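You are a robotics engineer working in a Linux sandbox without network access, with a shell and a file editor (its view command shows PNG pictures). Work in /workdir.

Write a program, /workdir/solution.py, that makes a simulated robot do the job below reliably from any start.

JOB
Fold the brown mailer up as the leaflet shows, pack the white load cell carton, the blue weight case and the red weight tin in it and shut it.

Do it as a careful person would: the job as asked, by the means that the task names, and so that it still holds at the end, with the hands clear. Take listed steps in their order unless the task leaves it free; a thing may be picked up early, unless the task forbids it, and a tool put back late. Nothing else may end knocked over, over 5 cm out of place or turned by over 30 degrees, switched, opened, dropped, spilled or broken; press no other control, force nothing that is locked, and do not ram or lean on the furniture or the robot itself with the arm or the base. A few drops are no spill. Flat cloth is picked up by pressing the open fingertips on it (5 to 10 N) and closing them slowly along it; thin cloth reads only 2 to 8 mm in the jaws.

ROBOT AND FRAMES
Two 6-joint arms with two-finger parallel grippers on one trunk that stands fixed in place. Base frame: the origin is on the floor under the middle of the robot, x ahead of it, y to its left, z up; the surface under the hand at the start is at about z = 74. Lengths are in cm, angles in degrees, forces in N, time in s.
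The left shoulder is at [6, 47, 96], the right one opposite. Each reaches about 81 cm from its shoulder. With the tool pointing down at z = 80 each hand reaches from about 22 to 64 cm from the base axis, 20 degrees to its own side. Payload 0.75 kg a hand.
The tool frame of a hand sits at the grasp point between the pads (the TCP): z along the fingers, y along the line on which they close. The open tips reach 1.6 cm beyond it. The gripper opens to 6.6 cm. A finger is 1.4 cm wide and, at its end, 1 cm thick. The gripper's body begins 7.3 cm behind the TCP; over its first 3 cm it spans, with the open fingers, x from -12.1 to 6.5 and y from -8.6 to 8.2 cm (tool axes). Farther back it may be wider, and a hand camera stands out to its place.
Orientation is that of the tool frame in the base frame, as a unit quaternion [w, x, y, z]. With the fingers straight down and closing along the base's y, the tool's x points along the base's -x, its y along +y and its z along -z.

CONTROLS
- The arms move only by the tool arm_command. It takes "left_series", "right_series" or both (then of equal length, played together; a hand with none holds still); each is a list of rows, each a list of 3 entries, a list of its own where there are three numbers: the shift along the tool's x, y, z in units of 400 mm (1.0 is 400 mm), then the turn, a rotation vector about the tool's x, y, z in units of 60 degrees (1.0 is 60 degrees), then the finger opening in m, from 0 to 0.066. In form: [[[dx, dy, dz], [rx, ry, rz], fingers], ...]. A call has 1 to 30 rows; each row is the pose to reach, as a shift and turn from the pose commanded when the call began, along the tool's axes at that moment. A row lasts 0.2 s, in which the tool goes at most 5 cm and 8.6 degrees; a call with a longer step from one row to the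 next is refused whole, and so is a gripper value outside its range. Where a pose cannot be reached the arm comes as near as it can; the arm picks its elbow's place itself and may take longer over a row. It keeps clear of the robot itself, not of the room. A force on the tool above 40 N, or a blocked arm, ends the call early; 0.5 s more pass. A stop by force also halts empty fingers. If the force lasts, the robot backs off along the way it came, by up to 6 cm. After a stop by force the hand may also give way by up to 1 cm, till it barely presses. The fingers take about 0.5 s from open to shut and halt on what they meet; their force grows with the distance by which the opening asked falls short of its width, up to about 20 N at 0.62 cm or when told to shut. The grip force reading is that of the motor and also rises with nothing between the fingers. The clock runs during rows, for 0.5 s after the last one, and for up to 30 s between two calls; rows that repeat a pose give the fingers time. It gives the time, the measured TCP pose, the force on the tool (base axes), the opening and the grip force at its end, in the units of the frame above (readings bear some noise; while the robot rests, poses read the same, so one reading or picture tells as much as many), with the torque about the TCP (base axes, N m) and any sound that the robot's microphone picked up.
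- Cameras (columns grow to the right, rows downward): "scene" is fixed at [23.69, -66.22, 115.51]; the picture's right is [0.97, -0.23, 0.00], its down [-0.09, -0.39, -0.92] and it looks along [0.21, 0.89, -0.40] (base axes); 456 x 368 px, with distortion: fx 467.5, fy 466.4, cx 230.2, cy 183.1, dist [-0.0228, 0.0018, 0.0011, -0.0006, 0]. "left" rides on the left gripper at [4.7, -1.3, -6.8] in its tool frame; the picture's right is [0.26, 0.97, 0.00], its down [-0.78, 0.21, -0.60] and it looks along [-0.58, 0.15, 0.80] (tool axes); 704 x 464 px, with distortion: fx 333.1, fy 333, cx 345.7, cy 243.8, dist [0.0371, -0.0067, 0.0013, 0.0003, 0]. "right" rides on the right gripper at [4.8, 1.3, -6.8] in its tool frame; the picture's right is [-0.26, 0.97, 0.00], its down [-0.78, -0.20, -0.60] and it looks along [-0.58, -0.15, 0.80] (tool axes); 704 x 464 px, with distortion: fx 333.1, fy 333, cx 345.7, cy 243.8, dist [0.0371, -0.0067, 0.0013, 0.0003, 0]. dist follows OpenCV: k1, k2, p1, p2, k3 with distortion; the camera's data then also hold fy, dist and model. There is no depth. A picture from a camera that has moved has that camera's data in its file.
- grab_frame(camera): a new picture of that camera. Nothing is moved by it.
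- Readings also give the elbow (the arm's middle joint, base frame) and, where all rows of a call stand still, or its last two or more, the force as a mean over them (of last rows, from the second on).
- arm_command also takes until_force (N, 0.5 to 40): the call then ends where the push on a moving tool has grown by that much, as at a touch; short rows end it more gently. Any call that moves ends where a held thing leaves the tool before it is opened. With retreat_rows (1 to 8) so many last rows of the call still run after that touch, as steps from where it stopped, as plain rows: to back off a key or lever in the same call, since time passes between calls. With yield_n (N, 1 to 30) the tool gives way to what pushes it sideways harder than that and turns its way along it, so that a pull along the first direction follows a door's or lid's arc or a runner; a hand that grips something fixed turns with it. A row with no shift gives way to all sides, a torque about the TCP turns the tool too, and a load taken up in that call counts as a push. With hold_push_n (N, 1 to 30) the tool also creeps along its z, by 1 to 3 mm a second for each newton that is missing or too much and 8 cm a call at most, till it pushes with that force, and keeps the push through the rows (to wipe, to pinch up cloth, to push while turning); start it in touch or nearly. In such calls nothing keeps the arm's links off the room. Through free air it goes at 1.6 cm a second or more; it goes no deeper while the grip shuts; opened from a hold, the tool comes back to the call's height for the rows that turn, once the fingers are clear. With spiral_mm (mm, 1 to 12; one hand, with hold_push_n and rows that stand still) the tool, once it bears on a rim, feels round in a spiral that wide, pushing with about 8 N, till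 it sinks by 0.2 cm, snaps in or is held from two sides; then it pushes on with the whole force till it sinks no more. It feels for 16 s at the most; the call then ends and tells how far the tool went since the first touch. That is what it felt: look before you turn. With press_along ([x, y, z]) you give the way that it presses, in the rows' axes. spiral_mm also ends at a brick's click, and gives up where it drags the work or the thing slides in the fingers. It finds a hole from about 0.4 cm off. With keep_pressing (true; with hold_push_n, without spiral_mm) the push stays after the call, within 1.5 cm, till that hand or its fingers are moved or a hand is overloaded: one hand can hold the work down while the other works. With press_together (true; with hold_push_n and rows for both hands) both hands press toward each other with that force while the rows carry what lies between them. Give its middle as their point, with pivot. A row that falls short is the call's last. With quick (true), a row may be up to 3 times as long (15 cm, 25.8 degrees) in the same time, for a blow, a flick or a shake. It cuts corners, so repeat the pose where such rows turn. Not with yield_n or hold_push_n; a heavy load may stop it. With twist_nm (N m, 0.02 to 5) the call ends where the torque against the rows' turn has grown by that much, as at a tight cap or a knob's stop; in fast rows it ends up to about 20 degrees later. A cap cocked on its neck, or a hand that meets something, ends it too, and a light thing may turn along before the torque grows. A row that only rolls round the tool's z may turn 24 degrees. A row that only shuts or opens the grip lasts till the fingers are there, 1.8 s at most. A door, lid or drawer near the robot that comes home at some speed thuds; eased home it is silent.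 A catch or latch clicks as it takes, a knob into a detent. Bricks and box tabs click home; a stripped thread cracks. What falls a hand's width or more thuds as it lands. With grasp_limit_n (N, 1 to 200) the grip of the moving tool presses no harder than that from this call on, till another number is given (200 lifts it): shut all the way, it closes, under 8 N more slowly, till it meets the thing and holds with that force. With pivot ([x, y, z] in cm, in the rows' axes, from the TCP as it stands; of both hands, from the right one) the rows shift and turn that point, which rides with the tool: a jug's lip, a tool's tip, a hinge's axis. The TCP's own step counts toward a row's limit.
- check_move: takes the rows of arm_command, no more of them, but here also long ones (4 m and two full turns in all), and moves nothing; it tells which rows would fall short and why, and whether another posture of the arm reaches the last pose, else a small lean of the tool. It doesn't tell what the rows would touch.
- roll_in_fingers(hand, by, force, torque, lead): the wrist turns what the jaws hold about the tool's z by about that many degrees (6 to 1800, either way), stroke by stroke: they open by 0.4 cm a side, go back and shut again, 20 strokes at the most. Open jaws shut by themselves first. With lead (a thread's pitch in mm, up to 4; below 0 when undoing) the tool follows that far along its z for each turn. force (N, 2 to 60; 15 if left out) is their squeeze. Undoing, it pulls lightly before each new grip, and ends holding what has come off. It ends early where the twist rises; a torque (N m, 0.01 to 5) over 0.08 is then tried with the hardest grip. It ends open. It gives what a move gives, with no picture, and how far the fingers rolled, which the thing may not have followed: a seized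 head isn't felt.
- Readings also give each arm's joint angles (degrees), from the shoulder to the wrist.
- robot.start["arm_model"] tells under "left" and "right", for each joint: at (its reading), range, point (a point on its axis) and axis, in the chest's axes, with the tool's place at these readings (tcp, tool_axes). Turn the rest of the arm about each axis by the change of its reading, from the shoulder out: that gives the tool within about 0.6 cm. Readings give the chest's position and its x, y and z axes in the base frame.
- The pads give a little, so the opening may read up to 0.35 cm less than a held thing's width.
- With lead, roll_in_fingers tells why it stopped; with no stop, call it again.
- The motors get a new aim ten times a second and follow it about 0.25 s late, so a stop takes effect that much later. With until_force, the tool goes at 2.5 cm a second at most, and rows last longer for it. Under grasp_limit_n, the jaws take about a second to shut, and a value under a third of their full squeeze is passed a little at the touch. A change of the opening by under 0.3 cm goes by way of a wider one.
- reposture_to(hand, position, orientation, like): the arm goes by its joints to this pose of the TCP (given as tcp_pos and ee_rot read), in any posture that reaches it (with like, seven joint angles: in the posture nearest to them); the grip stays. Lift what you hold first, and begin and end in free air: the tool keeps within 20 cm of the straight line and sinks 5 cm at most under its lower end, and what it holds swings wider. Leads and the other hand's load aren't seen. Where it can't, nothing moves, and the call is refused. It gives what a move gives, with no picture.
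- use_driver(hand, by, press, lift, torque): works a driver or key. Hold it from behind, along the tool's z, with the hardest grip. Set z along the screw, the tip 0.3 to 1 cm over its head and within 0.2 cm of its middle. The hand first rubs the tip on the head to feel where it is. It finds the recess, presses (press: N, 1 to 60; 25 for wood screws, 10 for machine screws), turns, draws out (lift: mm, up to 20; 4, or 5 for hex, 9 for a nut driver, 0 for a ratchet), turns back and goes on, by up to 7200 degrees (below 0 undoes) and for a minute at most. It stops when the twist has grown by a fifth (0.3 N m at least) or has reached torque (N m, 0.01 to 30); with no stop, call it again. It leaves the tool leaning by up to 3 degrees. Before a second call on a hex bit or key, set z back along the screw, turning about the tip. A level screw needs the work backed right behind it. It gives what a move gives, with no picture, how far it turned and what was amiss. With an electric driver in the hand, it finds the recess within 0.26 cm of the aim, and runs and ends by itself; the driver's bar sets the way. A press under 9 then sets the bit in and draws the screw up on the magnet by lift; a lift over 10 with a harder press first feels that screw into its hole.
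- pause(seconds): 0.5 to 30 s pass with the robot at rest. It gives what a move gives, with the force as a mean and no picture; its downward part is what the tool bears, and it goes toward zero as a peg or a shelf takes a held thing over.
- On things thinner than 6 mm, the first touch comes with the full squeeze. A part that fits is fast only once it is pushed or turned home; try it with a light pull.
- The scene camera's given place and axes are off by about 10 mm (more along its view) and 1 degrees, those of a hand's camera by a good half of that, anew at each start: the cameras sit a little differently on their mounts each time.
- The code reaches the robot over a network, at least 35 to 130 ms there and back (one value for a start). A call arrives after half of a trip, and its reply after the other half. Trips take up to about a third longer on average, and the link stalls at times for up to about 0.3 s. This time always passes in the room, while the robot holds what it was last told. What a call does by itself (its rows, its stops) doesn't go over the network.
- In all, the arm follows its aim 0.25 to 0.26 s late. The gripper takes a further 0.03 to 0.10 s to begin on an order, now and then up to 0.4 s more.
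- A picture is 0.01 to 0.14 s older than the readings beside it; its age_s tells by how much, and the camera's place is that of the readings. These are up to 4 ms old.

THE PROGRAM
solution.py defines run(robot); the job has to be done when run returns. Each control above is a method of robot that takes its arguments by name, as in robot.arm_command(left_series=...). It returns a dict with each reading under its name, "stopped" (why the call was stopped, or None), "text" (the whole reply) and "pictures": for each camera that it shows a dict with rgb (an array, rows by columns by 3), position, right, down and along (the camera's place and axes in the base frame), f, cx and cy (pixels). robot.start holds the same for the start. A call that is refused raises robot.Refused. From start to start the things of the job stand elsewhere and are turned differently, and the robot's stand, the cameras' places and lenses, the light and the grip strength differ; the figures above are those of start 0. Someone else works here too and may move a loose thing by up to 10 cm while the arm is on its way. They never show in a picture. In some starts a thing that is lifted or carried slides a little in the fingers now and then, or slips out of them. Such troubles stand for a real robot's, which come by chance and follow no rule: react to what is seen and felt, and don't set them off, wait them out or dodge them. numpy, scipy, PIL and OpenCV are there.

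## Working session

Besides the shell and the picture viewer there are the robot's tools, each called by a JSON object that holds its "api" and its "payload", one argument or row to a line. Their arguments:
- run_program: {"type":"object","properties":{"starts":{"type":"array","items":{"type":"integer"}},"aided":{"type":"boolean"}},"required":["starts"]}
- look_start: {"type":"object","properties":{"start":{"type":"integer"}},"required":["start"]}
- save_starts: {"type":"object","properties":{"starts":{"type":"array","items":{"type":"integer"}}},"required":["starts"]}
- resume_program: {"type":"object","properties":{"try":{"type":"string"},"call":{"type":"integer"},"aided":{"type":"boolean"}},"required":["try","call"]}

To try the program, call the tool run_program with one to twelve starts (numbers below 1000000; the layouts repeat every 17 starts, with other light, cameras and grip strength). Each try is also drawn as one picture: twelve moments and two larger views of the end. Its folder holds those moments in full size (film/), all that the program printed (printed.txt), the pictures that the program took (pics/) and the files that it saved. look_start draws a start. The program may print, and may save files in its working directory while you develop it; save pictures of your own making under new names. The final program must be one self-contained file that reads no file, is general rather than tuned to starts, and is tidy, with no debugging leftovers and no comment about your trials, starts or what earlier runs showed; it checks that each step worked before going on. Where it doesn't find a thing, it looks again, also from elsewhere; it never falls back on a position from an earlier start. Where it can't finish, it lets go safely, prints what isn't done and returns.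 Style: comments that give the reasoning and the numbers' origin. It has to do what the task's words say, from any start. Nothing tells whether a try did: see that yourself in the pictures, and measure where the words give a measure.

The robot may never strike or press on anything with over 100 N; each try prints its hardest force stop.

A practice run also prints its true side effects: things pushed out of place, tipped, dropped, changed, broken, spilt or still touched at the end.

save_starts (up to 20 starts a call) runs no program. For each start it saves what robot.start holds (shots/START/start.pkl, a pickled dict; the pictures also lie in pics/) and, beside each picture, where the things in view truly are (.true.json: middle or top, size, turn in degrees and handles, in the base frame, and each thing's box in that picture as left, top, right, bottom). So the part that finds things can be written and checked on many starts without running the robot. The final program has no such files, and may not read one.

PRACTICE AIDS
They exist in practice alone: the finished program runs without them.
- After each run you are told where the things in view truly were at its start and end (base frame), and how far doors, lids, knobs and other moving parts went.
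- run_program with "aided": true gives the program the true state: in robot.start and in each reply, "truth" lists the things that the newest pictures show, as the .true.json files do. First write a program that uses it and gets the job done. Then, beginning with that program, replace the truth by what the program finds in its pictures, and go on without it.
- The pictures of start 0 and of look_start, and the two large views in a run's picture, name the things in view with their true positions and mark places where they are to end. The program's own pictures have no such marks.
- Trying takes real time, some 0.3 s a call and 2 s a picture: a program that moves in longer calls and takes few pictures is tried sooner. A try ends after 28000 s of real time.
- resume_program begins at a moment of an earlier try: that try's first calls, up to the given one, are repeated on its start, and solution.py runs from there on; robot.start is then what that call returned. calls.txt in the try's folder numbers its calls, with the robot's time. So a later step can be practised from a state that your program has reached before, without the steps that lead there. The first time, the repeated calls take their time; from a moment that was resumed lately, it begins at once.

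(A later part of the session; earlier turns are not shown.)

```bash
cd /workdir; cat src/55_table.py; cat src/60_worker.py
```

```text
# ---------------------------------------------------------------------------------------------- the table

ITEM_HEIGHT = 1.7
BEARINGS = np.array([cos_sin(angle) for angle in range(0, 360, 10)])
FINGER_CORNERS = np.array([(x * wide, y * thick, -back) for back, wide, thick in ((0, 0.7, 0.9), (2, 1.3, 1.0))
                           for x in (-1, 1) for y in (-1, 1)])

Grip = namedtuple('Grip', 'pose width lean skew')  # the hand's pose in the item's frame


def patches(mask):
    """The convex hulls of the mask's patches, and of the parts into which they fall at necks under 15 pixels wide."""
    def disc(size):
        return cv2.getStructuringElement(cv2.MORPH_ELLIPSE, (size, size))

    mask = cv2.morphologyEx(mask.astype(np.uint8), cv2.MORPH_CLOSE, np.ones((3, 3)))
    yield from map(cv2.convexHull, cv2.findContours(mask, cv2.RETR_LIST, cv2.CHAIN_APPROX_SIMPLE)[0])
    count, cores = cv2.connectedComponents(cv2.erode(ndimage.binary_fill_holes(mask).astype(np.uint8), disc(15)))
    for k in range(1, count):
        part = cv2.findNonZero(cv2.dilate((cores == k).astype(np.uint8), disc(17)) & mask)
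        if part is not None:
            yield cv2.convexHull(part)


def support(R, normal):
    """How far from a plane with this normal the tips' frame lies when the shut fingers, turned by R, touch it."""
    return -(FINGER_CORNERS @ R.T @ normal).min()


class Item:
    """One of the things to pack, and where it was last seen: x, y and the heading of its length."""

    def __init__(self, name, colour, length, width, rounding, slot):
        self.name, self.colour, self.length, self.width, self.slot = name, colour, length, width, slot
        self.outline = np.sign(BEARINGS.round(3)) * (vec(length, width) / 2 - rounding) + BEARINGS * rounding
        self.headings = range(0, 360, 15 if length == width else 180)  # turns that make no difference
        self.packed_by = length if length < 6 else width  # the span that leaves the fingers room in the box
        self.place, self.level = None, 0.0  # level: how far above the table it stands

    @property
    def opening(self):
        """Of the jaws as they come down round it; in the box its neighbours leave little room."""
        return min(6.6, self.packed_by + (1.2 if self.level else 2.8))

    def pose(self):
        return shift(0, 0, self.level) @ flat_pose(*self.place)

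    def prism(self, low=0.0, high=ITEM_HEIGHT):
        return np.vstack([np.c_[self.outline, np.full(len(self.outline), z)] for z in (low, high)])

    def points(self):
        return apply(self.pose(), cover(cv2.convexHull(self.outline.astype(np.float32))[:, 0], (0.6, 1.5), 0.7))

    def grips(self, most_lean, skews=(0,)):
        """Ways to hold it through its middle. The hand leans about the closing line, so the pads stay flat.

        A long thing that lies across the line of reach may have to be taken askew.
        """
        spans = [(0, self.width)] + [(90, self.length)] * (self.width < self.length < 6)
        grips = []
        for (across, width), heading, skew, lean in itertools.product(
                spans, self.headings, skews if self.length > 6 else (0,), range(-most_lean, most_lean + 1, 6)):
            R = turn(EZ * (across + heading + skew)) @ tool(0, lean, 180)
            depth = (ITEM_HEIGHT / 2 - support(R, EZ) - 0.2) / -R[2, 2]  # the tips stay 0.2 above the ground
            grips.append(Grip(pose(EZ * ITEM_HEIGHT / 2 + R[:, 2] * depth, R), width, abs(lean), abs(skew)))
        return grips

    def cargo(self, grip):
        """Balls that cover it, in the frame of the tips that hold it."""
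        centres = apply(inv(grip.pose), np.c_[self.outline[::3] * 0.8, np.full(12, ITEM_HEIGHT / 2)])
        return [np.c_[centres, np.full(12, 1.0)]]

    def candidates(self, view):
        """The places of all patches in the view that have this item's colour and size, each with its misfit."""
        prism = self.prism(self.level + 0.1, self.level + ITEM_HEIGHT)
        for hull in patches(getattr(view, self.colour) > 0.5):
            footprint = view.ground(hull[:, 0], TABLE + self.level + ITEM_HEIGHT * 0.7)[:, :2].astype(np.float32)
            distance = np.linalg.norm(np.r_[footprint.mean(0), TABLE] - view.camera[:3, 3])
            if distance > 55 or not 0.55 < cv2.contourArea(footprint) / (self.length * self.width) < 2:
                continue
            # All three have a white top or label, which tape rolls and spacers lack.
            inside = cv2.fillConvexPoly(np.zeros(view.mat.shape, np.uint8), hull, 1)
            if view.white[inside > 0].mean() < (0.75 if self.colour == 'white' else 0.12):
                continue
            if self.colour == 'white' and (view.red + view.blue)[cv2.dilate(inside, np.ones((7, 7))) > 0].mean() > 0.08:
                continue
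            centre, sides, angle = cv2.minAreaRect(footprint)
            extents = (hull[:, 0] @ BEARINGS.T).max(0) + 0.5

            def misfits(place):
                reach = (view.project(apply(flat_pose(*place), prism)) @ BEARINGS.T).max(0)
                return (reach - extents) * distance / view.lens[0, 0]

            fit = least_squares(misfits, (*centre, angle + 90 * (sides[0] < sides[1])), loss='soft_l1', f_scale=0.2,
                                x_scale=(1, 1, 15))
            yield math.sqrt((fit.fun ** 2).mean()), fit.x

    def locate(self, views):
        """Take the place that fits best; a true sighting fits to 0.3 cm. Returns whether there was one."""
        found = [pair for view in views for pair in self.candidates(view)
                 if pair[0] < 0.3 and pair[1][0] < FAR_LIMIT + 2]  # beyond that, it is a picture in the leaflet
        if found:
            self.place = min(found, key=lambda pair: pair[0])[1]
        return bool(found)

    def covers_mat(self, view):
        """Whether it is still in its place, judged from so close that the fingers may hide its outline.

        Two views disagree by up to 0.3 cm, so only what lies 0.7 cm inside the outline counts.
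        """
        core = self.prism(ITEM_HEIGHT) * (1 - 1.4 / self.length, 1 - 1.4 / self.width, 1)
        return sample(view.mat, view.project(apply(self.pose(), core))).mean() < 0.35


class Table:
    """Whatever else stands on the table: a block of cells that count as solid until a camera sees through them."""

    LOW, HIGH, LEVELS = (20, -62), (66, 76), (0.5, 2.0, 3.5, 5.0, 6.5)

    def __init__(self):
        self.cells = np.stack(np.meshgrid(*map(np.arange, self.LOW, self.HIGH), indexing='ij'), -1)
        self.mat = np.zeros(self.cells.shape[:2], bool)
        self.solid = np.ones((len(self.LEVELS), *self.mat.shape), bool)

    def carve(self, view):
        """Free the cells through which the view shows the mat, as far as it is sharp enough for small parts."""
        clear = cv2.erode(cv2.dilate(view.mat, np.ones((3, 3))), np.ones((9, 9)))  # grain goes, small parts grow
        near = np.linalg.norm(self.cells - view.camera[:2, 3], axis=-1) < 42
        self.mat |= view.level(view.mat, self.LOW, self.HIGH, 1) > 0.9
        for solid, z in zip(self.solid, self.LEVELS):
            solid &= ~near | (view.level(clear, self.LOW, self.HIGH, 1, TABLE + z) < 0.9)

    def vacate(self, points):
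        """Free the cells under a thing that is kept track of by itself."""
        self.solid[:, cKDTree(points[:, :2]).query(self.cells)[0] < 2.5] = False

    @property
    def edge(self):
        """The x of the mat's near edge."""
        return self.LOW[0] + np.argmax(self.mat.sum(1) > 25)

    @property
    def end(self):
        """The y of the mat's left end, where a wall stands. Till it is seen, only the left arm's base tells of room."""
        return max(56, self.LOW[1] + np.flatnonzero(self.mat.sum(0) > 12).max(initial=0))

    def points(self):
        standing = np.logical_and.accumulate(self.solid) & (self.cells[..., 0] > self.edge + 1)
        return np.vstack([np.c_[self.cells[solid], np.full(solid.sum(), TABLE + z)]
                          for solid, z in zip(standing, self.LEVELS)])


# ---------------------------------------------------------------------------------------------- moving and looking

STAND_BY = {hand: pose((33, 45 * SIDE[hand], 102), tool(-15 * SIDE[hand])) for hand in HANDS}
Hold = namedtuple('Hold', 'hand pose force tip')


class Worker(Hands):
    """Moves the hands about the table, and keeps track of what lies on it."""

    def __init__(self, robot):
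        super().__init__(robot)
        self.rng = np.random.default_rng(0)
        self.table, self.mailer = Table(), None
        # Sizes as measured in pictures; the slots in the box leave room for the fingers and the lid's flaps.
        self.items = [Item('white load cell carton', 'white', 8.8, 3.4, 0.05, (0.4, 3.55, 0)),
                      Item('blue weight case', 'blue', 5.6, 4.4, 0.5, (2.6, -2.5, 90)),
                      Item('red weight tin', 'red', 4.4, 4.4, 2.2, (-2.3, -2.7, 0))]
        self.outcomes = [{}]  # what may have become of the creases since the last look, the likeliest first
        self.slack = dict.fromkeys(CREASES, 0.01)  # how far each crease may move while others are worked
        self.mounts, self.sightings, self.rests = {}, [], []
        self.relayed = []  # items that have been handed from one side of the table to the other
        self.held = None  # the hand that keeps the mailer from sliding
        self.rolled = None  # the side whose inner wall has last been rolled down into the box

    def clutter(self, *without):
        """Points on all that stands on the table but the mailer and these items."""
        return np.vstack([self.table.points()]
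                         + [item.points() for item in self.items if item.place is not None and item not in without])

    def space(self, hand, grip=None, changes=None, cargo=(), without=()):
        points = [self.clutter(*without)]
        if self.mailer:
            points += [self.mailer.points(outcome) for outcome in ([changes] if changes else self.outcomes)]
        grip = self.arm[hand].grip if grip is None else grip
        return Space(self.arm[hand], self.arm[OTHER[hand]], np.vstack(points), self.table.end, grip, cargo)

    def fly(self, hand, T, grip=None, cargo=(), pace=3.5):
        """Go to T through free air; the jaws take their new opening on the way."""
        self.release(hand)
        if hand in self.unsure:
            self.anchor(hand)
        arm = self.arm[hand]
        grip = arm.grip if grip is None else grip
        space = self.space(hand, max(grip, arm.grip, self.width(hand)), cargo=cargo)
        corners = space.route(arm.joints(T), self.rng, 2.0) or space.route(arm.joints(T), self.rng, 1.0)
        if corners is None:
            raise Snag(f'the {hand} hand has no clear way')
        path = np.vstack([space.stride(a, b, pace) for a, b in zip(corners, corners[1:])])
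        arm.bias *= 0.5
        return self.play({hand: [Row(P, grip) for P in arm.place(path)] + [Row(T, grip)]}, free=True)

    def stand_by(self, *hands):
        for hand in hands:
            if gap(self.aim(hand), STAND_BY[hand])[0] > 1:
                self.fly(hand, STAND_BY[hand])

    def rise(self, hand, height, pace=1.5):
        return self.move(hand, shift(0, 0, height) @ self.aim(hand), pace=pace)

    def roomiest(self, hand, options, stages):
        """The option that leaves the hand's body most room; a stage is (an option's pose, grip, changed creases).

        A joint that leaps from one stage to the next shows that the wrist comes straight in between.
        """
        q = np.array([self.arm[hand].joints(np.array([pose_of(option) for option in options])) for pose_of, *_ in stages])
        rooms = [self.space(hand, grip, changes).clearance(postures, ('table', 'things'))
                 for postures, (_, grip, changes) in zip(q, stages)]
        return options[np.minimum(np.min([*rooms, 4 - abs(np.diff(q, axis=0)).max((0, 2)) / 20], 0), 2.5).argmax()]

    def touch(self, hand, T, force):
        """Lower the fingertips on a level surface expected at T and press. Returns the pose at which they rest."""
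        self.move(hand, shift(0, 0, 0.7) @ T, rest=1, free=True)
        for _ in range(3):
            # 3 N sink a free hand by a third of a cm or so; one that stays higher has met the surface.
            self.move(hand, T, pace=0.3, rest=1, load=-3 * EZ)
            above = self.tip(hand)[2, 3] - T[2, 3]
            T = shift(0, 0, above) @ T
            if above > 0.6:
                raise Snag(f'something lies under the {hand} hand')
            if above > -0.12:
                break
        # The last bit of the way has to lead down, or the joints' friction would be allowed for the wrong way.
        self.arm[hand].q = self.arm[hand].joints(shift(0, 0, 0.2) @ T)
        self.move(hand, T, pace=0.1, rest=2, load=-force * EZ)
        return T

    def hold(self, hand, spot, R, force, *names, leeway=2.0):
        """Press the mailer on the table at that spot and see how it lies now, unless the hand already presses near it."""
        T = self.mailer.at((*spot, CARD + support(R, EZ)), R)
        if not (self.held and self.held.hand == hand and np.less(gap(self.held.pose, T), (leeway, 10)).all()):
            self.release(*HANDS)
            if self.space(hand, 0).clearance(self.arm[hand].joints(shift(0, 0, 5) @ T))[0] < 2:
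                self.stand_by(OTHER[hand])
            self.fly(hand, shift(0, 0, 5) @ T, 0)
            self.held = Hold(hand, self.touch(hand, T, force), force, self.tip(hand)[:3, 3])
            self.confirm(*names)
        self.held = self.held._replace(force=force)

    def release(self, *hands):
        if self.held and self.held.hand in hands:
            hand, self.held = self.held.hand, None
            if self.width(hand) > 0.5:
                self.jaws(hand, 2.5)
            self.move(hand, self.aim(hand) @ shift(0, 0, -1.5), self.aim(hand) @ shift(0, 0, -7), pace=1.5)

    def picture(self, hand):
        view = View(self.robot.grab_frame(camera=hand)['pictures'][hand], self.arm[hand])
        view.grip = self.width(hand)
        return view

    def viewpoints(self, hand, target, distances, tilt, count=600):
        """Postures with room round them from which the camera sees the target just above the fingertips."""
        arm = self.arm[hand]
        sight = unit(arm.mount[:3, :3] @ vec(0, -0.3, 1))
        aiming = turn(unit(np.cross(sight, EZ)) * math.degrees(math.acos(sight[2])))
        poses = []
        for yaw, lean, towards, distance in self.rng.uniform((-180, 0, -180, distances[0]),
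                                                             (180, 1, 180, distances[1]), (count, 4)):
            R = tool(yaw, tilt * math.sqrt(lean), towards)
            poses.append(pose(target - distance * R[:, 2], R @ aiming) @ shift(*-arm.mount[:3, 3]))
        q = arm.joints(np.array(poses))
        q = q[self.space(hand, 6.6).clearance(q) > 2.5]
        return q[np.argsort(abs(q - arm.q).max(1))]

    def view_from(self, hand, q):
        self.fly(hand, self.arm[hand].place(q), 6.6)
        return self.picture(hand)

    def glance(self, spot, hands=HANDS, distances=(34, 42), tilt=25):
        """A view of that spot on the table, steeply from above if an arm can get there."""
        for steepness in (tilt, tilt + 15, tilt + 30):
            for hand in sorted(hands, key=lambda hand: -SIDE[hand] * spot[1]):
                self.stand_by(OTHER[hand])
                postures = self.viewpoints(hand, vec(*spot[:2], TABLE), distances, steepness)
                if len(postures):
                    return self.view_from(hand, postures[0])
        raise Snag('no camera gets a view of that spot')

    def best_view(self, hands, doubt, wanted):
        """The view that promises to tell the outcomes apart and to bring the doubts closest to what is wanted."""
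        guess, choices = Mailer(self.mailer.place), []
        states = [self.mailer.guess(self.outcomes[0]) - doubt * k * (np.arange(len(doubt)) > 2) for k in (0, 1)]
        shapes = [face_corners(self.mailer.frames(outcome)) for outcome in self.outcomes]
        guess.state = states[0]
        centre = (guess.points().min(0) + guess.points().max(0)) / 2
        for hand in hands:
            arm, other = self.arm[hand], self.arm[OTHER[hand]]
            # A lid that is nearly shut sticks out of the box's outline only when seen from low down.
            postures = self.viewpoints(hand, centre, (26, 38), 75 if guess.angles['lid'] > 80 else 50)
            for q in postures[:90:3]:
                def showing(uv):
                    behind = eye.ground(uv)[:, 0]  # the card shows against the mat only
                    return (sample(hidden, uv) == 0) & (behind > self.table.edge) & (behind < FAR_LIMIT)

                eye = Eye(self.lens, self.size, arm.place(q) @ arm.mount)
                hidden = sum(eye.shadow(centres[0], radii) for centres, radii in
                             (arm_balls(arm, q, 6.6), arm_balls(other, other.q, other.grip)))
                cost = abs(q - arm.q).max() / 150
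                for guess.state in states:
                    uv, _, by_state, by_camera = silhouette(eye, guess)
                    rows = np.c_[by_state, by_camera][showing(uv)]
                    cost += np.log1p((doubts(rows.T @ rows / 3 ** 2, doubt) / wanted) ** 2).sum() / 2
                likeliest, *others = (eye.paint(shape, FACE_SPLITS, 4) for shape in shapes)
                for mask in others:  # 40 of these pixels make some 5 square cm, which is enough to tell
                    cost += 2.5 * math.exp(-showing(np.argwhere(mask != likeliest)[:, ::-1] * 4.0).sum() / 40)
                choices.append((cost, hand, q))
        if not choices:
            raise Snag('no camera gets a view of the mailer')
        return self.view_from(*min(choices, key=lambda choice: choice[0])[1:])

    def look(self, *names):
        """Find where the mailer lies and which outcome came about; the named creases are wanted to 4 degrees."""
        mailer, views = self.mailer, []
        hands = [OTHER[self.held.hand]] if self.held else HANDS
        moved = {name for outcome in self.outcomes for name in outcome}
        self.slack.update(dict.fromkeys(moved, 4.0))
        spread = np.r_[1.0, 1.0, 3.0, [12.0 if name in moved else self.slack[name] for name in CREASES]]
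        wanted = np.r_[0.2, 0.2, 0.8, [5.0 if name in names else 14.0 for name in CREASES]]
        guesses, doubt = [mailer.guess(outcome) for outcome in self.outcomes], spread
        for _ in range(4):
            views.append(self.best_view(hands, doubt, wanted))
            doubt, share = recognise(mailer, views, guesses, spread)
            if share < 0.66:  # someone has moved it, or a flap is not where it was
                mailer.state = guesses[0]
                regain(mailer, views)
                spread = np.r_[1.5, 1.5, 5.0, np.maximum(spread[3:], np.where(spread[3:] > 1, 12, 2))]
                doubt, share = recognise(mailer, views, [np.r_[mailer.place, g[3:]] for g in guesses], spread)
            if share < 0.66:
                doubt = spread
            elif (doubt <= wanted).all():
                break
        if share < 0.5:
            mailer.state = guesses[0]
            raise Snag('the mailer cannot be made out')
        self.outcomes = [{}]
        return views

    def confirm(self, *names):
        """Look once more just before acting: someone may have moved the mailer while the arms were on their way."""
        before = self.mailer.pose
        self.look(*names)
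        distance, angle = gap(before, self.mailer.pose)
        if distance > 1.5 or angle > 6:
            raise Snag('the mailer has moved')

    def sight(self, view):
        """Note where the camera stood relative to the flat blank, whose outline serves as a calibration target."""
        camera, blank = self.arm[view.hand].place(view.q) @ self.arm[view.hand].mount, Mailer(self.mailer.place)
        for searched in (False, True):
            view.camera = camera
            if searched:
                blank.place = vec(*find_blank(view)[0])
            information, share = fit_outline(blank, [view], blank.state, np.full(len(blank.state), 1e-3),
                                             vec(4, 4, 4, 2, 2, 2), (30, 20, 12, 8, 5, 3, 3))
            if share > 0.6:
                # Once an arm is roughly calibrated, a blank that shows far from its place has been moved.
                seen = camera @ inv(view.camera) @ blank.pose
                if gap(seen, self.mailer.pose)[0] > 2 and sum(s.hand == view.hand for s in self.sightings) > 2:
                    self.rests.append(vec(*seen[:2, 3], heading_of(seen)))
                floor = np.diag(vec(0.1, 0.1, 0.1, 0.05, 0.05, 0.05) ** 2)
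                root = np.linalg.cholesky(np.linalg.inv(np.linalg.inv(information[-6:, -6:] + 0.05 * np.eye(6)) + floor)).T
                self.sightings.append(Sighting(view.hand, view.q, inv(blank.pose) @ view.camera, root, len(self.rests) - 1))
                return

    def gauge(self, count):
        """Calibrate both arms from count views each of the flat blank, from postures as unlike as may be."""
        self.rests.append(self.mailer.place)
        views = []
        for hand in HANDS:
            self.stand_by(OTHER[hand])
            wanted = len(self.sightings) + count
            for _ in range(2 * count):
                postures = self.viewpoints(hand, apply(self.mailer.pose, BLANK_CENTRE), (27, 38), 50)
                if len(self.sightings) == wanted or not len(postures):
                    break
                earlier = [seen.q for seen in self.sightings + views if seen.hand == hand] or [self.arm[hand].q]
                novelty = cdist(postures, earlier, 'seuclidean', V=vec(1, 1, 1, 4, 2, 12)).min(1)
                travel = abs(postures - self.arm[hand].q).max(1)
                views.append(self.view_from(hand, postures[(novelty - travel / 4).argmax()]))
                self.sight(views[-1])
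                self.recalibrate()
        return views

    def recalibrate(self):
        while self.sightings:
            misfits, rests = calibrate(self.arm, self.mounts, self.sightings, self.rests)
            if misfits.max() < 7:  # true sightings miss by 1 to 3 standard deviations
                self.rests, self.mailer.place = rests, rests[-1]
                return
            del self.sightings[misfits.argmax()]

    def survey(self):
        """Find the blank, calibrate the arms on it, and map the table."""
        spots = {'left': [(42, 22), (46, 45)], 'right': [(45, -12), (31, -10), (32, -30), (44, -38), (54, -28)]}
        views = [self.glance(spot, [hand]) for hand in HANDS for spot in spots[hand]]
        self.lens, self.size = views[0].lens, views[0].size
        for hand in HANDS:
            self.mounts[hand] = fit_mount([view for view in views if view.hand == hand])
            self.arm[hand].mount = MOUNT[hand] @ twist(self.mounts[hand][0])
        for view in views:
            place, score = find_blank(view)
            if score > 0.3:
                break
        else:
            raise Snag('no flat blank in sight')
        self.mailer = Mailer(place)
        views += self.gauge(6)
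        for view in views:
            view.camera = self.arm[view.hand].place(view.q) @ self.arm[view.hand].mount
            self.table.carve(view)
        for thing in [item for item in self.items if item.locate(views)] + [self.mailer]:
            self.table.vacate(thing.points())
```

```bash
cd /workdir; cat runs/092_start172/log.txt | cut -c1-220; ls runs/092_start172/film runs/092_start172/pics; cat src/20_arm.py
```

```text
   carry white left lean 24 skew 28 w 3.4 [57.   7.9 70.6] -> [59. 46.] 120
   found  [63.5  7.2 58.7] blue [28.5 -9.  26.8] red 
While trying to move the white load cell carton aside: the white load cell carton has moved.
   found  [63.5  7.1 58.4] blue [28.5 -9.  26.8] red 
   touch l rise -0.21 e [0.1 0.1 0. ] Fz 6
 154 rake     l [ 22.4 -14.4   1. ] e [-0.8 -0.1 -1. ] F [ 8 -5 -4] g 0.0 17 o [1 1 0] dM None 0 
 157 rake     l [ 23.5 -14.7   7.5] e [ 0.3 -0.4  0.4] F [ 0  0 -4] g 0.0 18 o [2 0 0] dM None 0 
   found  [62.5  6.8 57.1] blue [28.5 -9.  26.8] red 
While trying to move the white load cell carton aside: there is no way to move the white load cell carton aside.
   found  [62.7  6.6 59.2] blue [28.5 -9.  26.8] red 
   touch l rise -0.21 e [-0.1 -0.   0. ] Fz 9
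 198 rake     l [ 21.5 -14.9   0.8] e [-1.   0.1 -1.3] F [ 8 -7 -4] g 0.01 18 o [0 0 1] dM None 0 
 201 rake     l [ 22.7 -15.    7.2] e [ 0.1 -0.1  0.1] F [ 1  0 -4] g 0.01 17 o [ 0  1 -1] dM None 0 
   found  [62.1  6.5 60.1] blue [28.5 -9.  26.8] red 
While trying to move the white load cell carton aside: there is no way to move the white load cell carton aside.
   found  [62.3  6.4 60.5] blue [28.5 -9.  26.8] red 
   touch l rise -0.24 e [-0.2  0.  -0. ] Fz 11
 242 rake     l [ 21.  -15.    0.7] e [-1.2  0.2 -1.3] F [ 7 -6 -4] g 0.01 15 o [-1 -1  0] dM None 0 
 245 rake     l [ 22.1 -15.3   7.2] e [-0.2 -0.1  0.1] F [ 1 -1 -4] g 0.01 15 o [0 0 0] dM None 0 
   found  [61.   7.2 59.9] blue [28.5 -9.  26.8] red 
While trying to move the white load cell carton aside: there is no way to move the white load cell carton aside.
   found  [60.9  7.  62.8] blue [28.5 -9.  26.8] red 
While trying to move the white load cell carton aside: something lies under the left hand.
While trying to move the white load cell carton aside: the white load cell carton is nowhere to be seen.
Traceback (most recent call last):
  File "solution.py", line 2455, in stages
    getattr(w,name)()
    ~~~~~~~~~~~~~~~^^
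  File "solution.py", line 2276, in make_room
    self.pursue(f'move the {item.name} aside', lambda: aside(item),
    ~~~~~~~~~~~^^^^^^^^^^^^^^^^^^^^^^^^^^^^^^^^^^^^^^^^^^^^^^^^^^^^
  File "solution.py", line 2214, in pursue
    raise GiveUp(f'could not {aim}')
<run_path>.GiveUp: could not move the white load cell carton aside

real 182 pic time 39
runs/092_start172/film:
00_0s.png
01_17s.png
02_46s.png
03_69s.png
04_92s.png
05_117s.png
06_146s.png
07_173s.png
08_203s.png
09_242s.png
10_305s.png
11_345s.png

runs/092_start172/pics:
060_right.json
060_right.png
065_left.json
065_left.png
067_left.json
067_left.png
070_left.json
070_left.png
073_left.json
073_left.png
075_left.json
075_left.png
078_scene.json
078_scene.png
089_left.json
089_left.png
094_left.json
094_left.png
096_scene.json
096_scene.png
107_left.json
107_left.png
111_left.json
111_left.png
113_scene.json
113_scene.png
123_left.json
123_left.png
127_left.json
127_left.png
129_left.json
129_left.png
131_scene.json
131_scene.png
141_left.json
141_left.png
143_left.json
143_left.png
145_left.json
145_left.png
147_left.json
147_left.png
150_right.json
150_right.png
154_left.json
154_left.png
157_right.json
157_right.png
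160_left.json
160_left.png
164_right.json
164_right.png
166_right.json
166_right.png
168_right.json
168_right.png
171_left.json
171_left.png
174_right.json
174_right.png
176_right.json
176_right.png
178_right.json
178_right.png
182_left.json
182_left.png


# ---------------------------------------------------------------------------------------------- the arms

# Link lengths and the upper arm's 11.3 degree crank are those of arm_model; the tips are 1.6 past the TCP.
TIP = 1.6
UPPER_ARM, FOREARM, HAND_LENGTH, CRANK = 30.58, 30.0, 19.97 + TIP, 11.3
# The joints' ranges, narrowed where the elbow or the wrist comes straight and the posture could flip.
JOINT_LOW = vec(-175, -104, 20, -175, 10, -175)
JOINT_HIGH = vec(175, 70, 178, 175, 126, 175)
JOINT_STIFFNESS = vec(43, 265, 227, 10, 37, 10)  # N m per radian
JOINT_SAG = vec(0, 0.16, 0.11, 0.5, 0.3, 0)  # degrees per N m of the arm's own weight
JOINT_PLAY = vec(0.09, 0.2, 0.42, 0.2, 0.2, 0.2)  # degrees that friction holds a joint back
# Where the cameras are said to ride on the hands, in the tips' frame; the true mounts are calibrated.
MOUNT = {'left': pose((4.74, -1.27, -8.36), turn((-31.14, -23.97, 72.4))),
         'right': pose((4.74, 1.27, -8.36), turn((-25.67, -33.35, 100.79)))}

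Links = namedtuple('Links', 'origins axes tip')
Row = namedtuple('Row', 'pose grip load', defaults=(None,))


def links(hand, q):
    """The joints' origins and axes and the tips' pose, for one set of joint angles or a stack of them."""
    a = np.radians(np.moveaxis(np.asarray(q, float), -1, 0))[..., None]
    out = np.cos(a[0]) * EX + np.sin(a[0]) * EY
    up = np.broadcast_to(EZ, out.shape)
    across = np.cross(up, out)
    rise = math.radians(90 - CRANK) - a[1]
    slope = rise + math.radians(CRANK) - a[2]
    fore = out * np.cos(slope) + up * np.sin(slope)
    shoulder = np.broadcast_to(vec(6, 47 * SIDE[hand], 96), out.shape)
    elbow = shoulder + UPPER_ARM * (out * np.cos(rise) + up * np.sin(rise))
    wrist = elbow + FOREARM * fore
    pitch = across * np.cos(a[3]) + np.cross(fore, across) * np.sin(a[3])
    z = fore * np.cos(a[4]) + np.cross(pitch, fore) * np.sin(a[4])
    y = pitch * np.cos(a[5]) + np.cross(z, pitch) * np.sin(a[5])
    tip = np.zeros(out.shape[:-1] + (4, 4))
    tip[..., :3, :] = np.stack([np.cross(y, z), y, z, wrist + HAND_LENGTH * z], -1)
    tip[..., 3, 3] = 1
    return Links(np.stack([shoulder, shoulder, elbow, wrist, wrist, wrist], -2),
                 np.stack([up, across, across, fore, pitch, z], -2), tip)


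def solve(hand, T):
    """The joint angles, elbow up and wrist bent, for one pose or a stack of them."""
    def angle(a, b, axis):
        return np.arctan2((np.cross(a, b) * axis).sum(-1), (a * b).sum(-1))

    z = T[..., :3, 2]
    d = T[..., :3, 3] - HAND_LENGTH * z - vec(6, 47 * SIDE[hand], 96)
    reach = np.linalg.norm(d, axis=-1)
    out = unit(d * vec(1, 1, 0))
    rise = np.arcsin(d[..., 2] / reach) + np.arccos(
        np.clip((UPPER_ARM ** 2 + reach ** 2 - FOREARM ** 2) / (2 * UPPER_ARM * reach), -1, 1))
    fore = unit(d - UPPER_ARM * (out * np.cos(rise)[..., None] + EZ * np.sin(rise)[..., None]))
    slope = np.arctan2(fore[..., 2], (fore * out).sum(-1))
    pitch = unit(np.cross(fore, z))
    q = np.stack([np.arctan2(d[..., 1], d[..., 0]), -rise, rise - slope, angle(np.cross(EZ, out), pitch, fore),
                  angle(fore, z, pitch), angle(pitch, T[..., :3, 1], z)], -1)
    return np.degrees(q) + vec(0, 90 - CRANK, CRANK, 0, 0, 0)


def joint_margin(q):
    return np.minimum(q - JOINT_LOW, JOINT_HIGH - q).min(-1)


def joint_torques(L, point, force):
    return (np.cross(point - L.origins, force) * L.axes).sum(-1) / 100


class Arm:
    """One arm: what has been learnt about its errors, and where it was last sent."""

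    def __init__(self, hand, reading):
        self.hand = hand
        self.offset, self.base = np.zeros(6), np.eye(4)  # how far the readings lie from the truth
        self.mount, self.gains = MOUNT[hand], None  # its camera's place and white balance
        self.way = np.zeros(6)  # the side from which friction holds each joint back, -1 to 1
        self.bias = np.zeros(6)  # the part of the joints' lag that the model misses
        self.command, self.q, self.grip = reading, solve(hand, reading), 6.6

    def joints(self, T):
        """The joint readings at which the tips truly are at T."""
        return solve(self.hand, inv(self.base) @ T) - self.offset

    def place(self, q):
        return self.base @ links(self.hand, q + self.offset).tip

    @property
    def aim(self):
        return self.place(self.q)

    def lead(self, q, load=None):
        """The pose to command so that the soft joints come to rest at q while the tips exert load."""
        self.way = np.clip(self.way + (q - self.q) / 0.1, -1, 1)
        self.q = q
        L = links(self.hand, q)
        # The upper arm, the forearm and the hand weigh about 8 N each.
        centres = [(L.origins[1] + L.origins[2]) / 2, (L.origins[2] + L.origins[3]) / 2,
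                   apply(L.tip, (-1.5, 0, 9.5 - HAND_LENGTH))]
        weight = sum(joint_torques(L, centre, -8 * EZ) * (np.arange(6) < carriers)
                     for centre, carriers in zip(centres, (2, 3, 6)))
        play = JOINT_PLAY + vec(0, 0.09, 0, 0, 0, 0) * abs(weight)
        ahead = play * self.way - JOINT_SAG * weight - self.bias
        if load is not None:
            torque = joint_torques(L, L.tip[:3, 3], load[:3])
            if len(load) == 6:
                torque = torque + L.axes @ load[3:] / 100
            ahead = ahead + np.degrees(torque / JOINT_STIFFNESS)
        return links(self.hand, q + ahead).tip


class Hands:
    """Moves the two hands through true poses in the base frame."""

    def __init__(self, robot):
        self.robot, self.reply, self.heard = robot, robot.start, ''
        self.arm = {hand: Arm(hand, self.reading(hand)) for hand in HANDS}
        self.unsure = set(HANDS)  # hands whose commanded pose is known only roughly

    def reading(self, hand):
        w, x, y, z = self.reply[hand + '_ee_rot']
        return pose(self.reply[hand + '_tcp_pos'], Rotation.from_quat([x, y, z, w]).as_matrix()) @ shift(0, 0, TIP)

    def joints(self, hand):
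        return solve(hand, self.reading(hand))

    def tip(self, hand):
        return self.arm[hand].place(self.joints(hand))

    def aim(self, hand):
        return self.arm[hand].aim

    def width(self, hand):
        return self.reply[hand + '_gripper_width']

    def call(self, control, **arguments):
        """Use one of the robot's controls, and note its readings and what the microphone heard."""
        try:
            self.reply = getattr(self.robot, control)(**arguments)
        except self.robot.Refused as refusal:
            self.unsure.update(HANDS)
            raise Snag(f'{control} was refused: {refusal}')
        self.heard += ' '.join(line for line in self.reply['text'].split('\n') if line.startswith('heard'))

    def wait(self, seconds):
        self.call('pause', seconds=seconds)

    def anchor(self, hand):
        """Rows count from the commanded pose, which no reading gives; one absolute move makes it known."""
        arm = self.arm[hand]
        T = arm.lead(arm.q)
        x, y, z, w = Rotation.from_matrix(T[:3, :3]).as_quat()
        try:
            self.call('reposture_to', hand=hand, position=apply(T, (0, 0, -TIP)).tolist(), orientation=[w, x, y, z],
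                      like=self.reply[hand + '_joint angles'])
        except Snag:
            return
        arm.command = T
        self.unsure.discard(hand)

    def encode(self, hand, rows):
        """Rows of true poses as rows of arm_command."""
        arm, back, encoded = self.arm[hand], shift(0, 0, -TIP), []
        origin = inv(arm.command @ back)
        for row in rows:
            T = arm.lead(arm.joints(row.pose), row.load)
            distance, angle = gap(arm.command @ back, T @ back)
            # A row may go 5 cm and 8.6 degrees; what is cut off here is made up in the next one.
            arm.command = blend(arm.command, T, 1 / max(1, distance / 4.7, angle / 8.4))
            arm.grip = float(np.clip(row.grip, 0, 6.6))
            step = origin @ arm.command @ back
            encoded.append([(step[:3, 3] / 40).tolist(), (turn_of(step[:3, :3]) / 60).tolist(),
                            min(arm.grip / 100, 0.066)])
        return encoded

    def play(self, series, free=False):
        """Play rows for one hand or both. Returns False where something left the fingers on the way.

        In free air the joints' remaining lag is learnt at the end; in touch it would be the load's.
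        """
        for hand, rows in series.items():
            if joint_margin(self.arm[hand].joints(np.array([row.pose for row in rows])))[1:].min(initial=0) < -4:
                raise Snag(f'the {hand} hand cannot reach that far')
        count = max(len(rows) for rows in series.values())
        for first in range(0, count, 30):
            span = range(first, min(count, first + 30))
            calls = {hand + '_series': self.encode(hand, [rows[min(k, len(rows) - 1)] for k in span])
                     for hand, rows in series.items()}
            self.call('arm_command', **calls)
            lines = self.reply['text'].split('\n')
            trouble = self.reply['stopped'] or next((line for line in lines if 'out of reach' in line), None)
            if trouble:
                # The command is now the pose measured at the stop, and the arm has since sagged below it.
                for hand in series:
                    arm = self.arm[hand]
                    arm.q, arm.way = self.joints(hand), np.zeros(6)
                    arm.command = arm.lead(arm.q)
                    self.unsure.add(hand)
                if 'left the tool' in trouble:
                    return False
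                raise Snag(trouble)
        if free:
            for hand in series:
                self.arm[hand].bias += 0.6 * np.clip(self.joints(hand) - self.arm[hand].q, -1.5, 1.5)
        return True

    def line(self, hand, poses, grip=None, pace=2.0, rest=0, load=None):
        """Rows straight through the poses at pace cm a row, and rest more rows at the last one."""
        grip = self.arm[hand].grip if grip is None else grip
        A, rows = self.aim(hand), []
        for B in poses:
            distance, angle = gap(A, B)
            count = max(1, math.ceil(max(distance / pace, angle / min(6.5, 5 * pace))))
            rows += [Row(blend(A, B, s), grip, load) for s in steps(0, 1, count)]
            A = B
        return rows + rows[-1:] * rest

    def move(self, hand, *poses, grip=None, pace=2.0, rest=0, load=None, free=False):
        return self.play({hand: self.line(hand, poses, grip, pace, rest, load)}, free)

    def jaws(self, hand, grip):
        return self.move(hand, self.aim(hand), grip=grip, rest=3)
```

View /workdir/runs/092_start172/film.png

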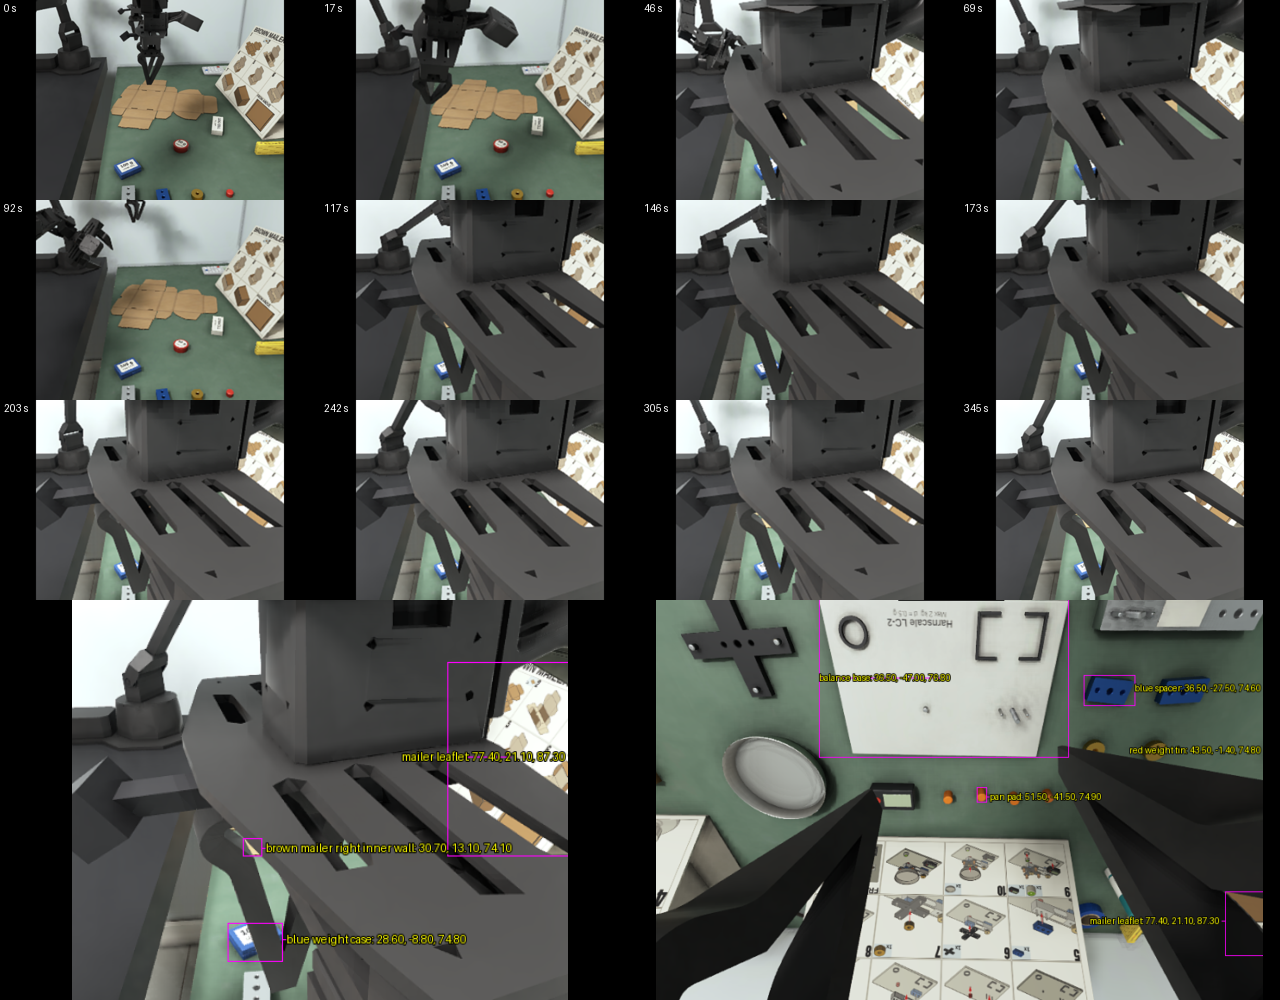

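```bash
cd /workdir; python dev/m.py /tmp/a.png runs/092_start172/pics/073_left.png runs/092_start172/pics/075_left.png runs/092_start172/pics/127_left.png runs/092_start172/pics/129_left.png; cat src/40_space.py; grep -n "def tool" -A8 src/10_maths.py
```

```text
# ---------------------------------------------------------------------------------------------- free space

# Rows of x, y, z and radius in the tips' frame: balls that cover one finger (y from its pad), and the rest
# of the hand: the jaws' rail, the block that reaches to x = -11.7, the camera and the wrist.
FINGER_BALLS = np.array([(0, 0.45, -0.6, 0.75)] + [(s * x, y, z, r) for s in (1, -1) for x, y, z, r in (
    (0.5, 0.5, -1.8, 0.7), (0.9, 0.75, -3.2, 0.9), (1.2, 1.05, -4.8, 1.15), (1.5, 1.25, -6.8, 1.45))])
BODY_BALLS = np.array([(-9.2, 0, -12.9, 3.1), (-5.5, 0, -13.2, 2.3), (5.0, 0, -9.8, 2.5)]
                      + [(x, y, -10.3, 2.1) for x in (-1.2, 1.2) for y in (-6, -3, 0, 3, 6)]
                      + [(0, 0, z, 3.9) for z in (-14.5, -18, -21.6)])
FOREARM_RADIUS = 3.5
SELF_MARGIN = 2.0  # the robot itself refuses to come closer to its other arm or its stand
STAND_FRONT, STAND_TOP = 18.0, 83.0
FAR_LIMIT = 65.0  # the arms work short of the table's far side, where tall things such as the leaflet stand


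def arm_balls(arm, q, grip, cargo=()):
    """The centres (postures, balls, 3) and radii of balls round the hand, its cargo and the forearm."""
    fingers = FINGER_BALLS + vec(0, grip / 2, 0, 0)
    balls = np.vstack([BODY_BALLS, fingers, fingers * vec(1, -1, 1, 1), *cargo])
    L = links(arm.hand, np.atleast_2d(q) + arm.offset)
    hand = balls[:, :3] @ L.tip[:, :3, :3].transpose(0, 2, 1) + L.tip[:, None, :3, 3]
    wrist, elbow = L.origins[:, 3:4], L.origins[:, 2:3]
    forearm = wrist + (elbow - wrist) * steps(0, 1, 7)[:, None]
    return apply(arm.base, np.concatenate([hand, forearm], 1)), np.r_[balls[:, 3], [FOREARM_RADIUS] * 7]


class Space:
    """The room that one arm has among the obstacles' points, beside the other arm and short of the wall at y = end."""

    def __init__(self, arm, other, points, end, grip, cargo=()):
        self.arm, self.end, self.grip, self.cargo = arm, end, grip, cargo
        self.tree = cKDTree(np.vstack([points[points[:, 2] > TABLE + 0.45], (0, 0, 0)]))  # flat card counts as table
        centres, self.other_radii = arm_balls(other, other.q, other.grip)
        self.other_centres = centres[0]

    def clearance(self, q, touching=()):
        """The least clearance at each posture; three degrees from a joint's end count as one cm.

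        touching names what the fingers are meant to meet: the 'table', 'things' or both.
        """
        centres, radii = arm_balls(self.arm, q, self.grip, self.cargo)
        x, y, z = np.moveaxis(centres, -1, 0)
        rooms = {'things': self.tree.query(centres, distance_upper_bound=9)[0] - CARD / 2, 'table': z - TABLE - CARD}
        for kind in touching:
            rooms[kind][:, len(BODY_BALLS):-7] = 9
        room = np.minimum(*rooms.values())
        other = cdist(centres.reshape(-1, 3), self.other_centres) - self.other_radii
        stand = np.hypot(np.maximum(x - STAND_FRONT, 0), np.maximum(z - STAND_TOP, 0))
        robot = np.minimum(other.min(1).reshape(x.shape), stand) - SELF_MARGIN
        far = FAR_LIMIT + (z - TABLE) / 4 - x
        far[:, len(BODY_BALLS):-7] += 8  # the fingers may follow an item that has been put there
        room = np.minimum.reduce([room, robot, far, self.end - y]) - radii
        # With the wrist sharply bent, the hand's block can meet its own forearm.
        own = np.linalg.norm(centres[:, :1] - centres[:, -7:], axis=-1).min(1) - radii[0] - FOREARM_RADIUS
        # Its base and upper arm are taken as an upright post of 9 cm radius at the shoulder.
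        post = np.hypot(x - 6, y - 47 * SIDE[self.arm.hand]) - 9 - SELF_MARGIN - radii
        return np.minimum.reduce([room.min(1), own, post[:, :-7].min(1), joint_margin(np.atleast_2d(q)) / 3])

    def stride(self, qa, qb, pace=3.5):
        """Postures from qa to qb by the joints, close enough to be rows."""
        tips = self.arm.place(np.vstack([qa, steps(qa, qb, 6)]))
        distance, angle = np.max([gap(A, B) for A, B in zip(tips, tips[1:])], 0) * 6
        return steps(qa, qb, math.ceil(max(distance / pace, angle / 7.2, 0.1)))

    def route(self, goal, rng, margin):
        """Corners of a clear way to the goal: the shortest through raised and random postures, or None."""
        ends = [self.arm.q, goal]
        nodes = list(ends)
        for q in ends:
            T = self.arm.place(q)
            nodes += [self.arm.joints(shift(0, 0, up) @ T @ shift(0, 0, -back))
                      for up, back in ((4, 0), (9, 0), (16, 0), (0, 4), (4, 8))]
        for spread in (10, 20, 35):
            bases = np.array(nodes[:12])[rng.integers(12, size=(2, 150))]
            samples = bases[0] + (bases[1] - bases[0]) * rng.random((150, 1))
            samples += rng.normal(size=(150, 6)) * spread * vec(0.7, 0.7, 0.7, 1, 1, 1.3)
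            nodes += list(samples[self.clearance(samples) > margin + 1][:30])
            # A leg may be as tight as its ends are: the way begins and ends close to the work.
            needs = np.minimum(self.clearance(np.array(nodes)) - 0.15, margin)
            cost = cdist(*[np.array(nodes) * vec(1, 1, 0.8, 0.4, 0.5, 0.4)] * 2) + 6
            cost *= 1 + (margin - np.minimum.outer(needs, needs)) / 2
            barred = np.flatnonzero(needs[2:] < 0.4 * margin) + 2
            cost[barred], cost[:, barred] = 0, 0
            checked = set()
            for _ in range(120):
                after = dijkstra(cost, indices=1, return_predecessors=True)[1]
                if after[0] < 0:
                    break
                chain = [0]
                while chain[-1] != 1:
                    chain.append(after[chain[-1]])
                for a, b in set(zip(chain, chain[1:])) - checked:
                    leg = self.stride(nodes[a], nodes[b], 1.2)
                    done = np.linalg.norm(self.arm.place(leg)[:, :3, 3] - self.arm.place(
                        np.array([nodes[a], nodes[b]]))[:, None, :3, 3], axis=-1)
                    if (self.clearance(leg) < np.minimum((needs[[a, b], None] + done / 8).min(0), margin)).any():
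                        cost[a, b] = cost[b, a] = 0
                        break
                    checked.add((a, b))
                else:
                    return [nodes[k] for k in chain]
        return None
104:def tool(yaw=0, lean=0, towards=0):
105-    """Fingers down and turned by yaw; then the hand leans so that its body goes towards that bearing."""
106-    c, s = cos_sin(towards)
107-    return turn(vec(-s, c, 0) * lean) @ turn(EZ * yaw) @ np.diag([-1.0, 1.0, -1.0])
108-
109-
110-def steps(start, end, count):
111-    """count even steps from start (left out) to end."""
112-    return np.linspace(np.asarray(start, float), np.asarray(end, float), count + 1)[1:]
```

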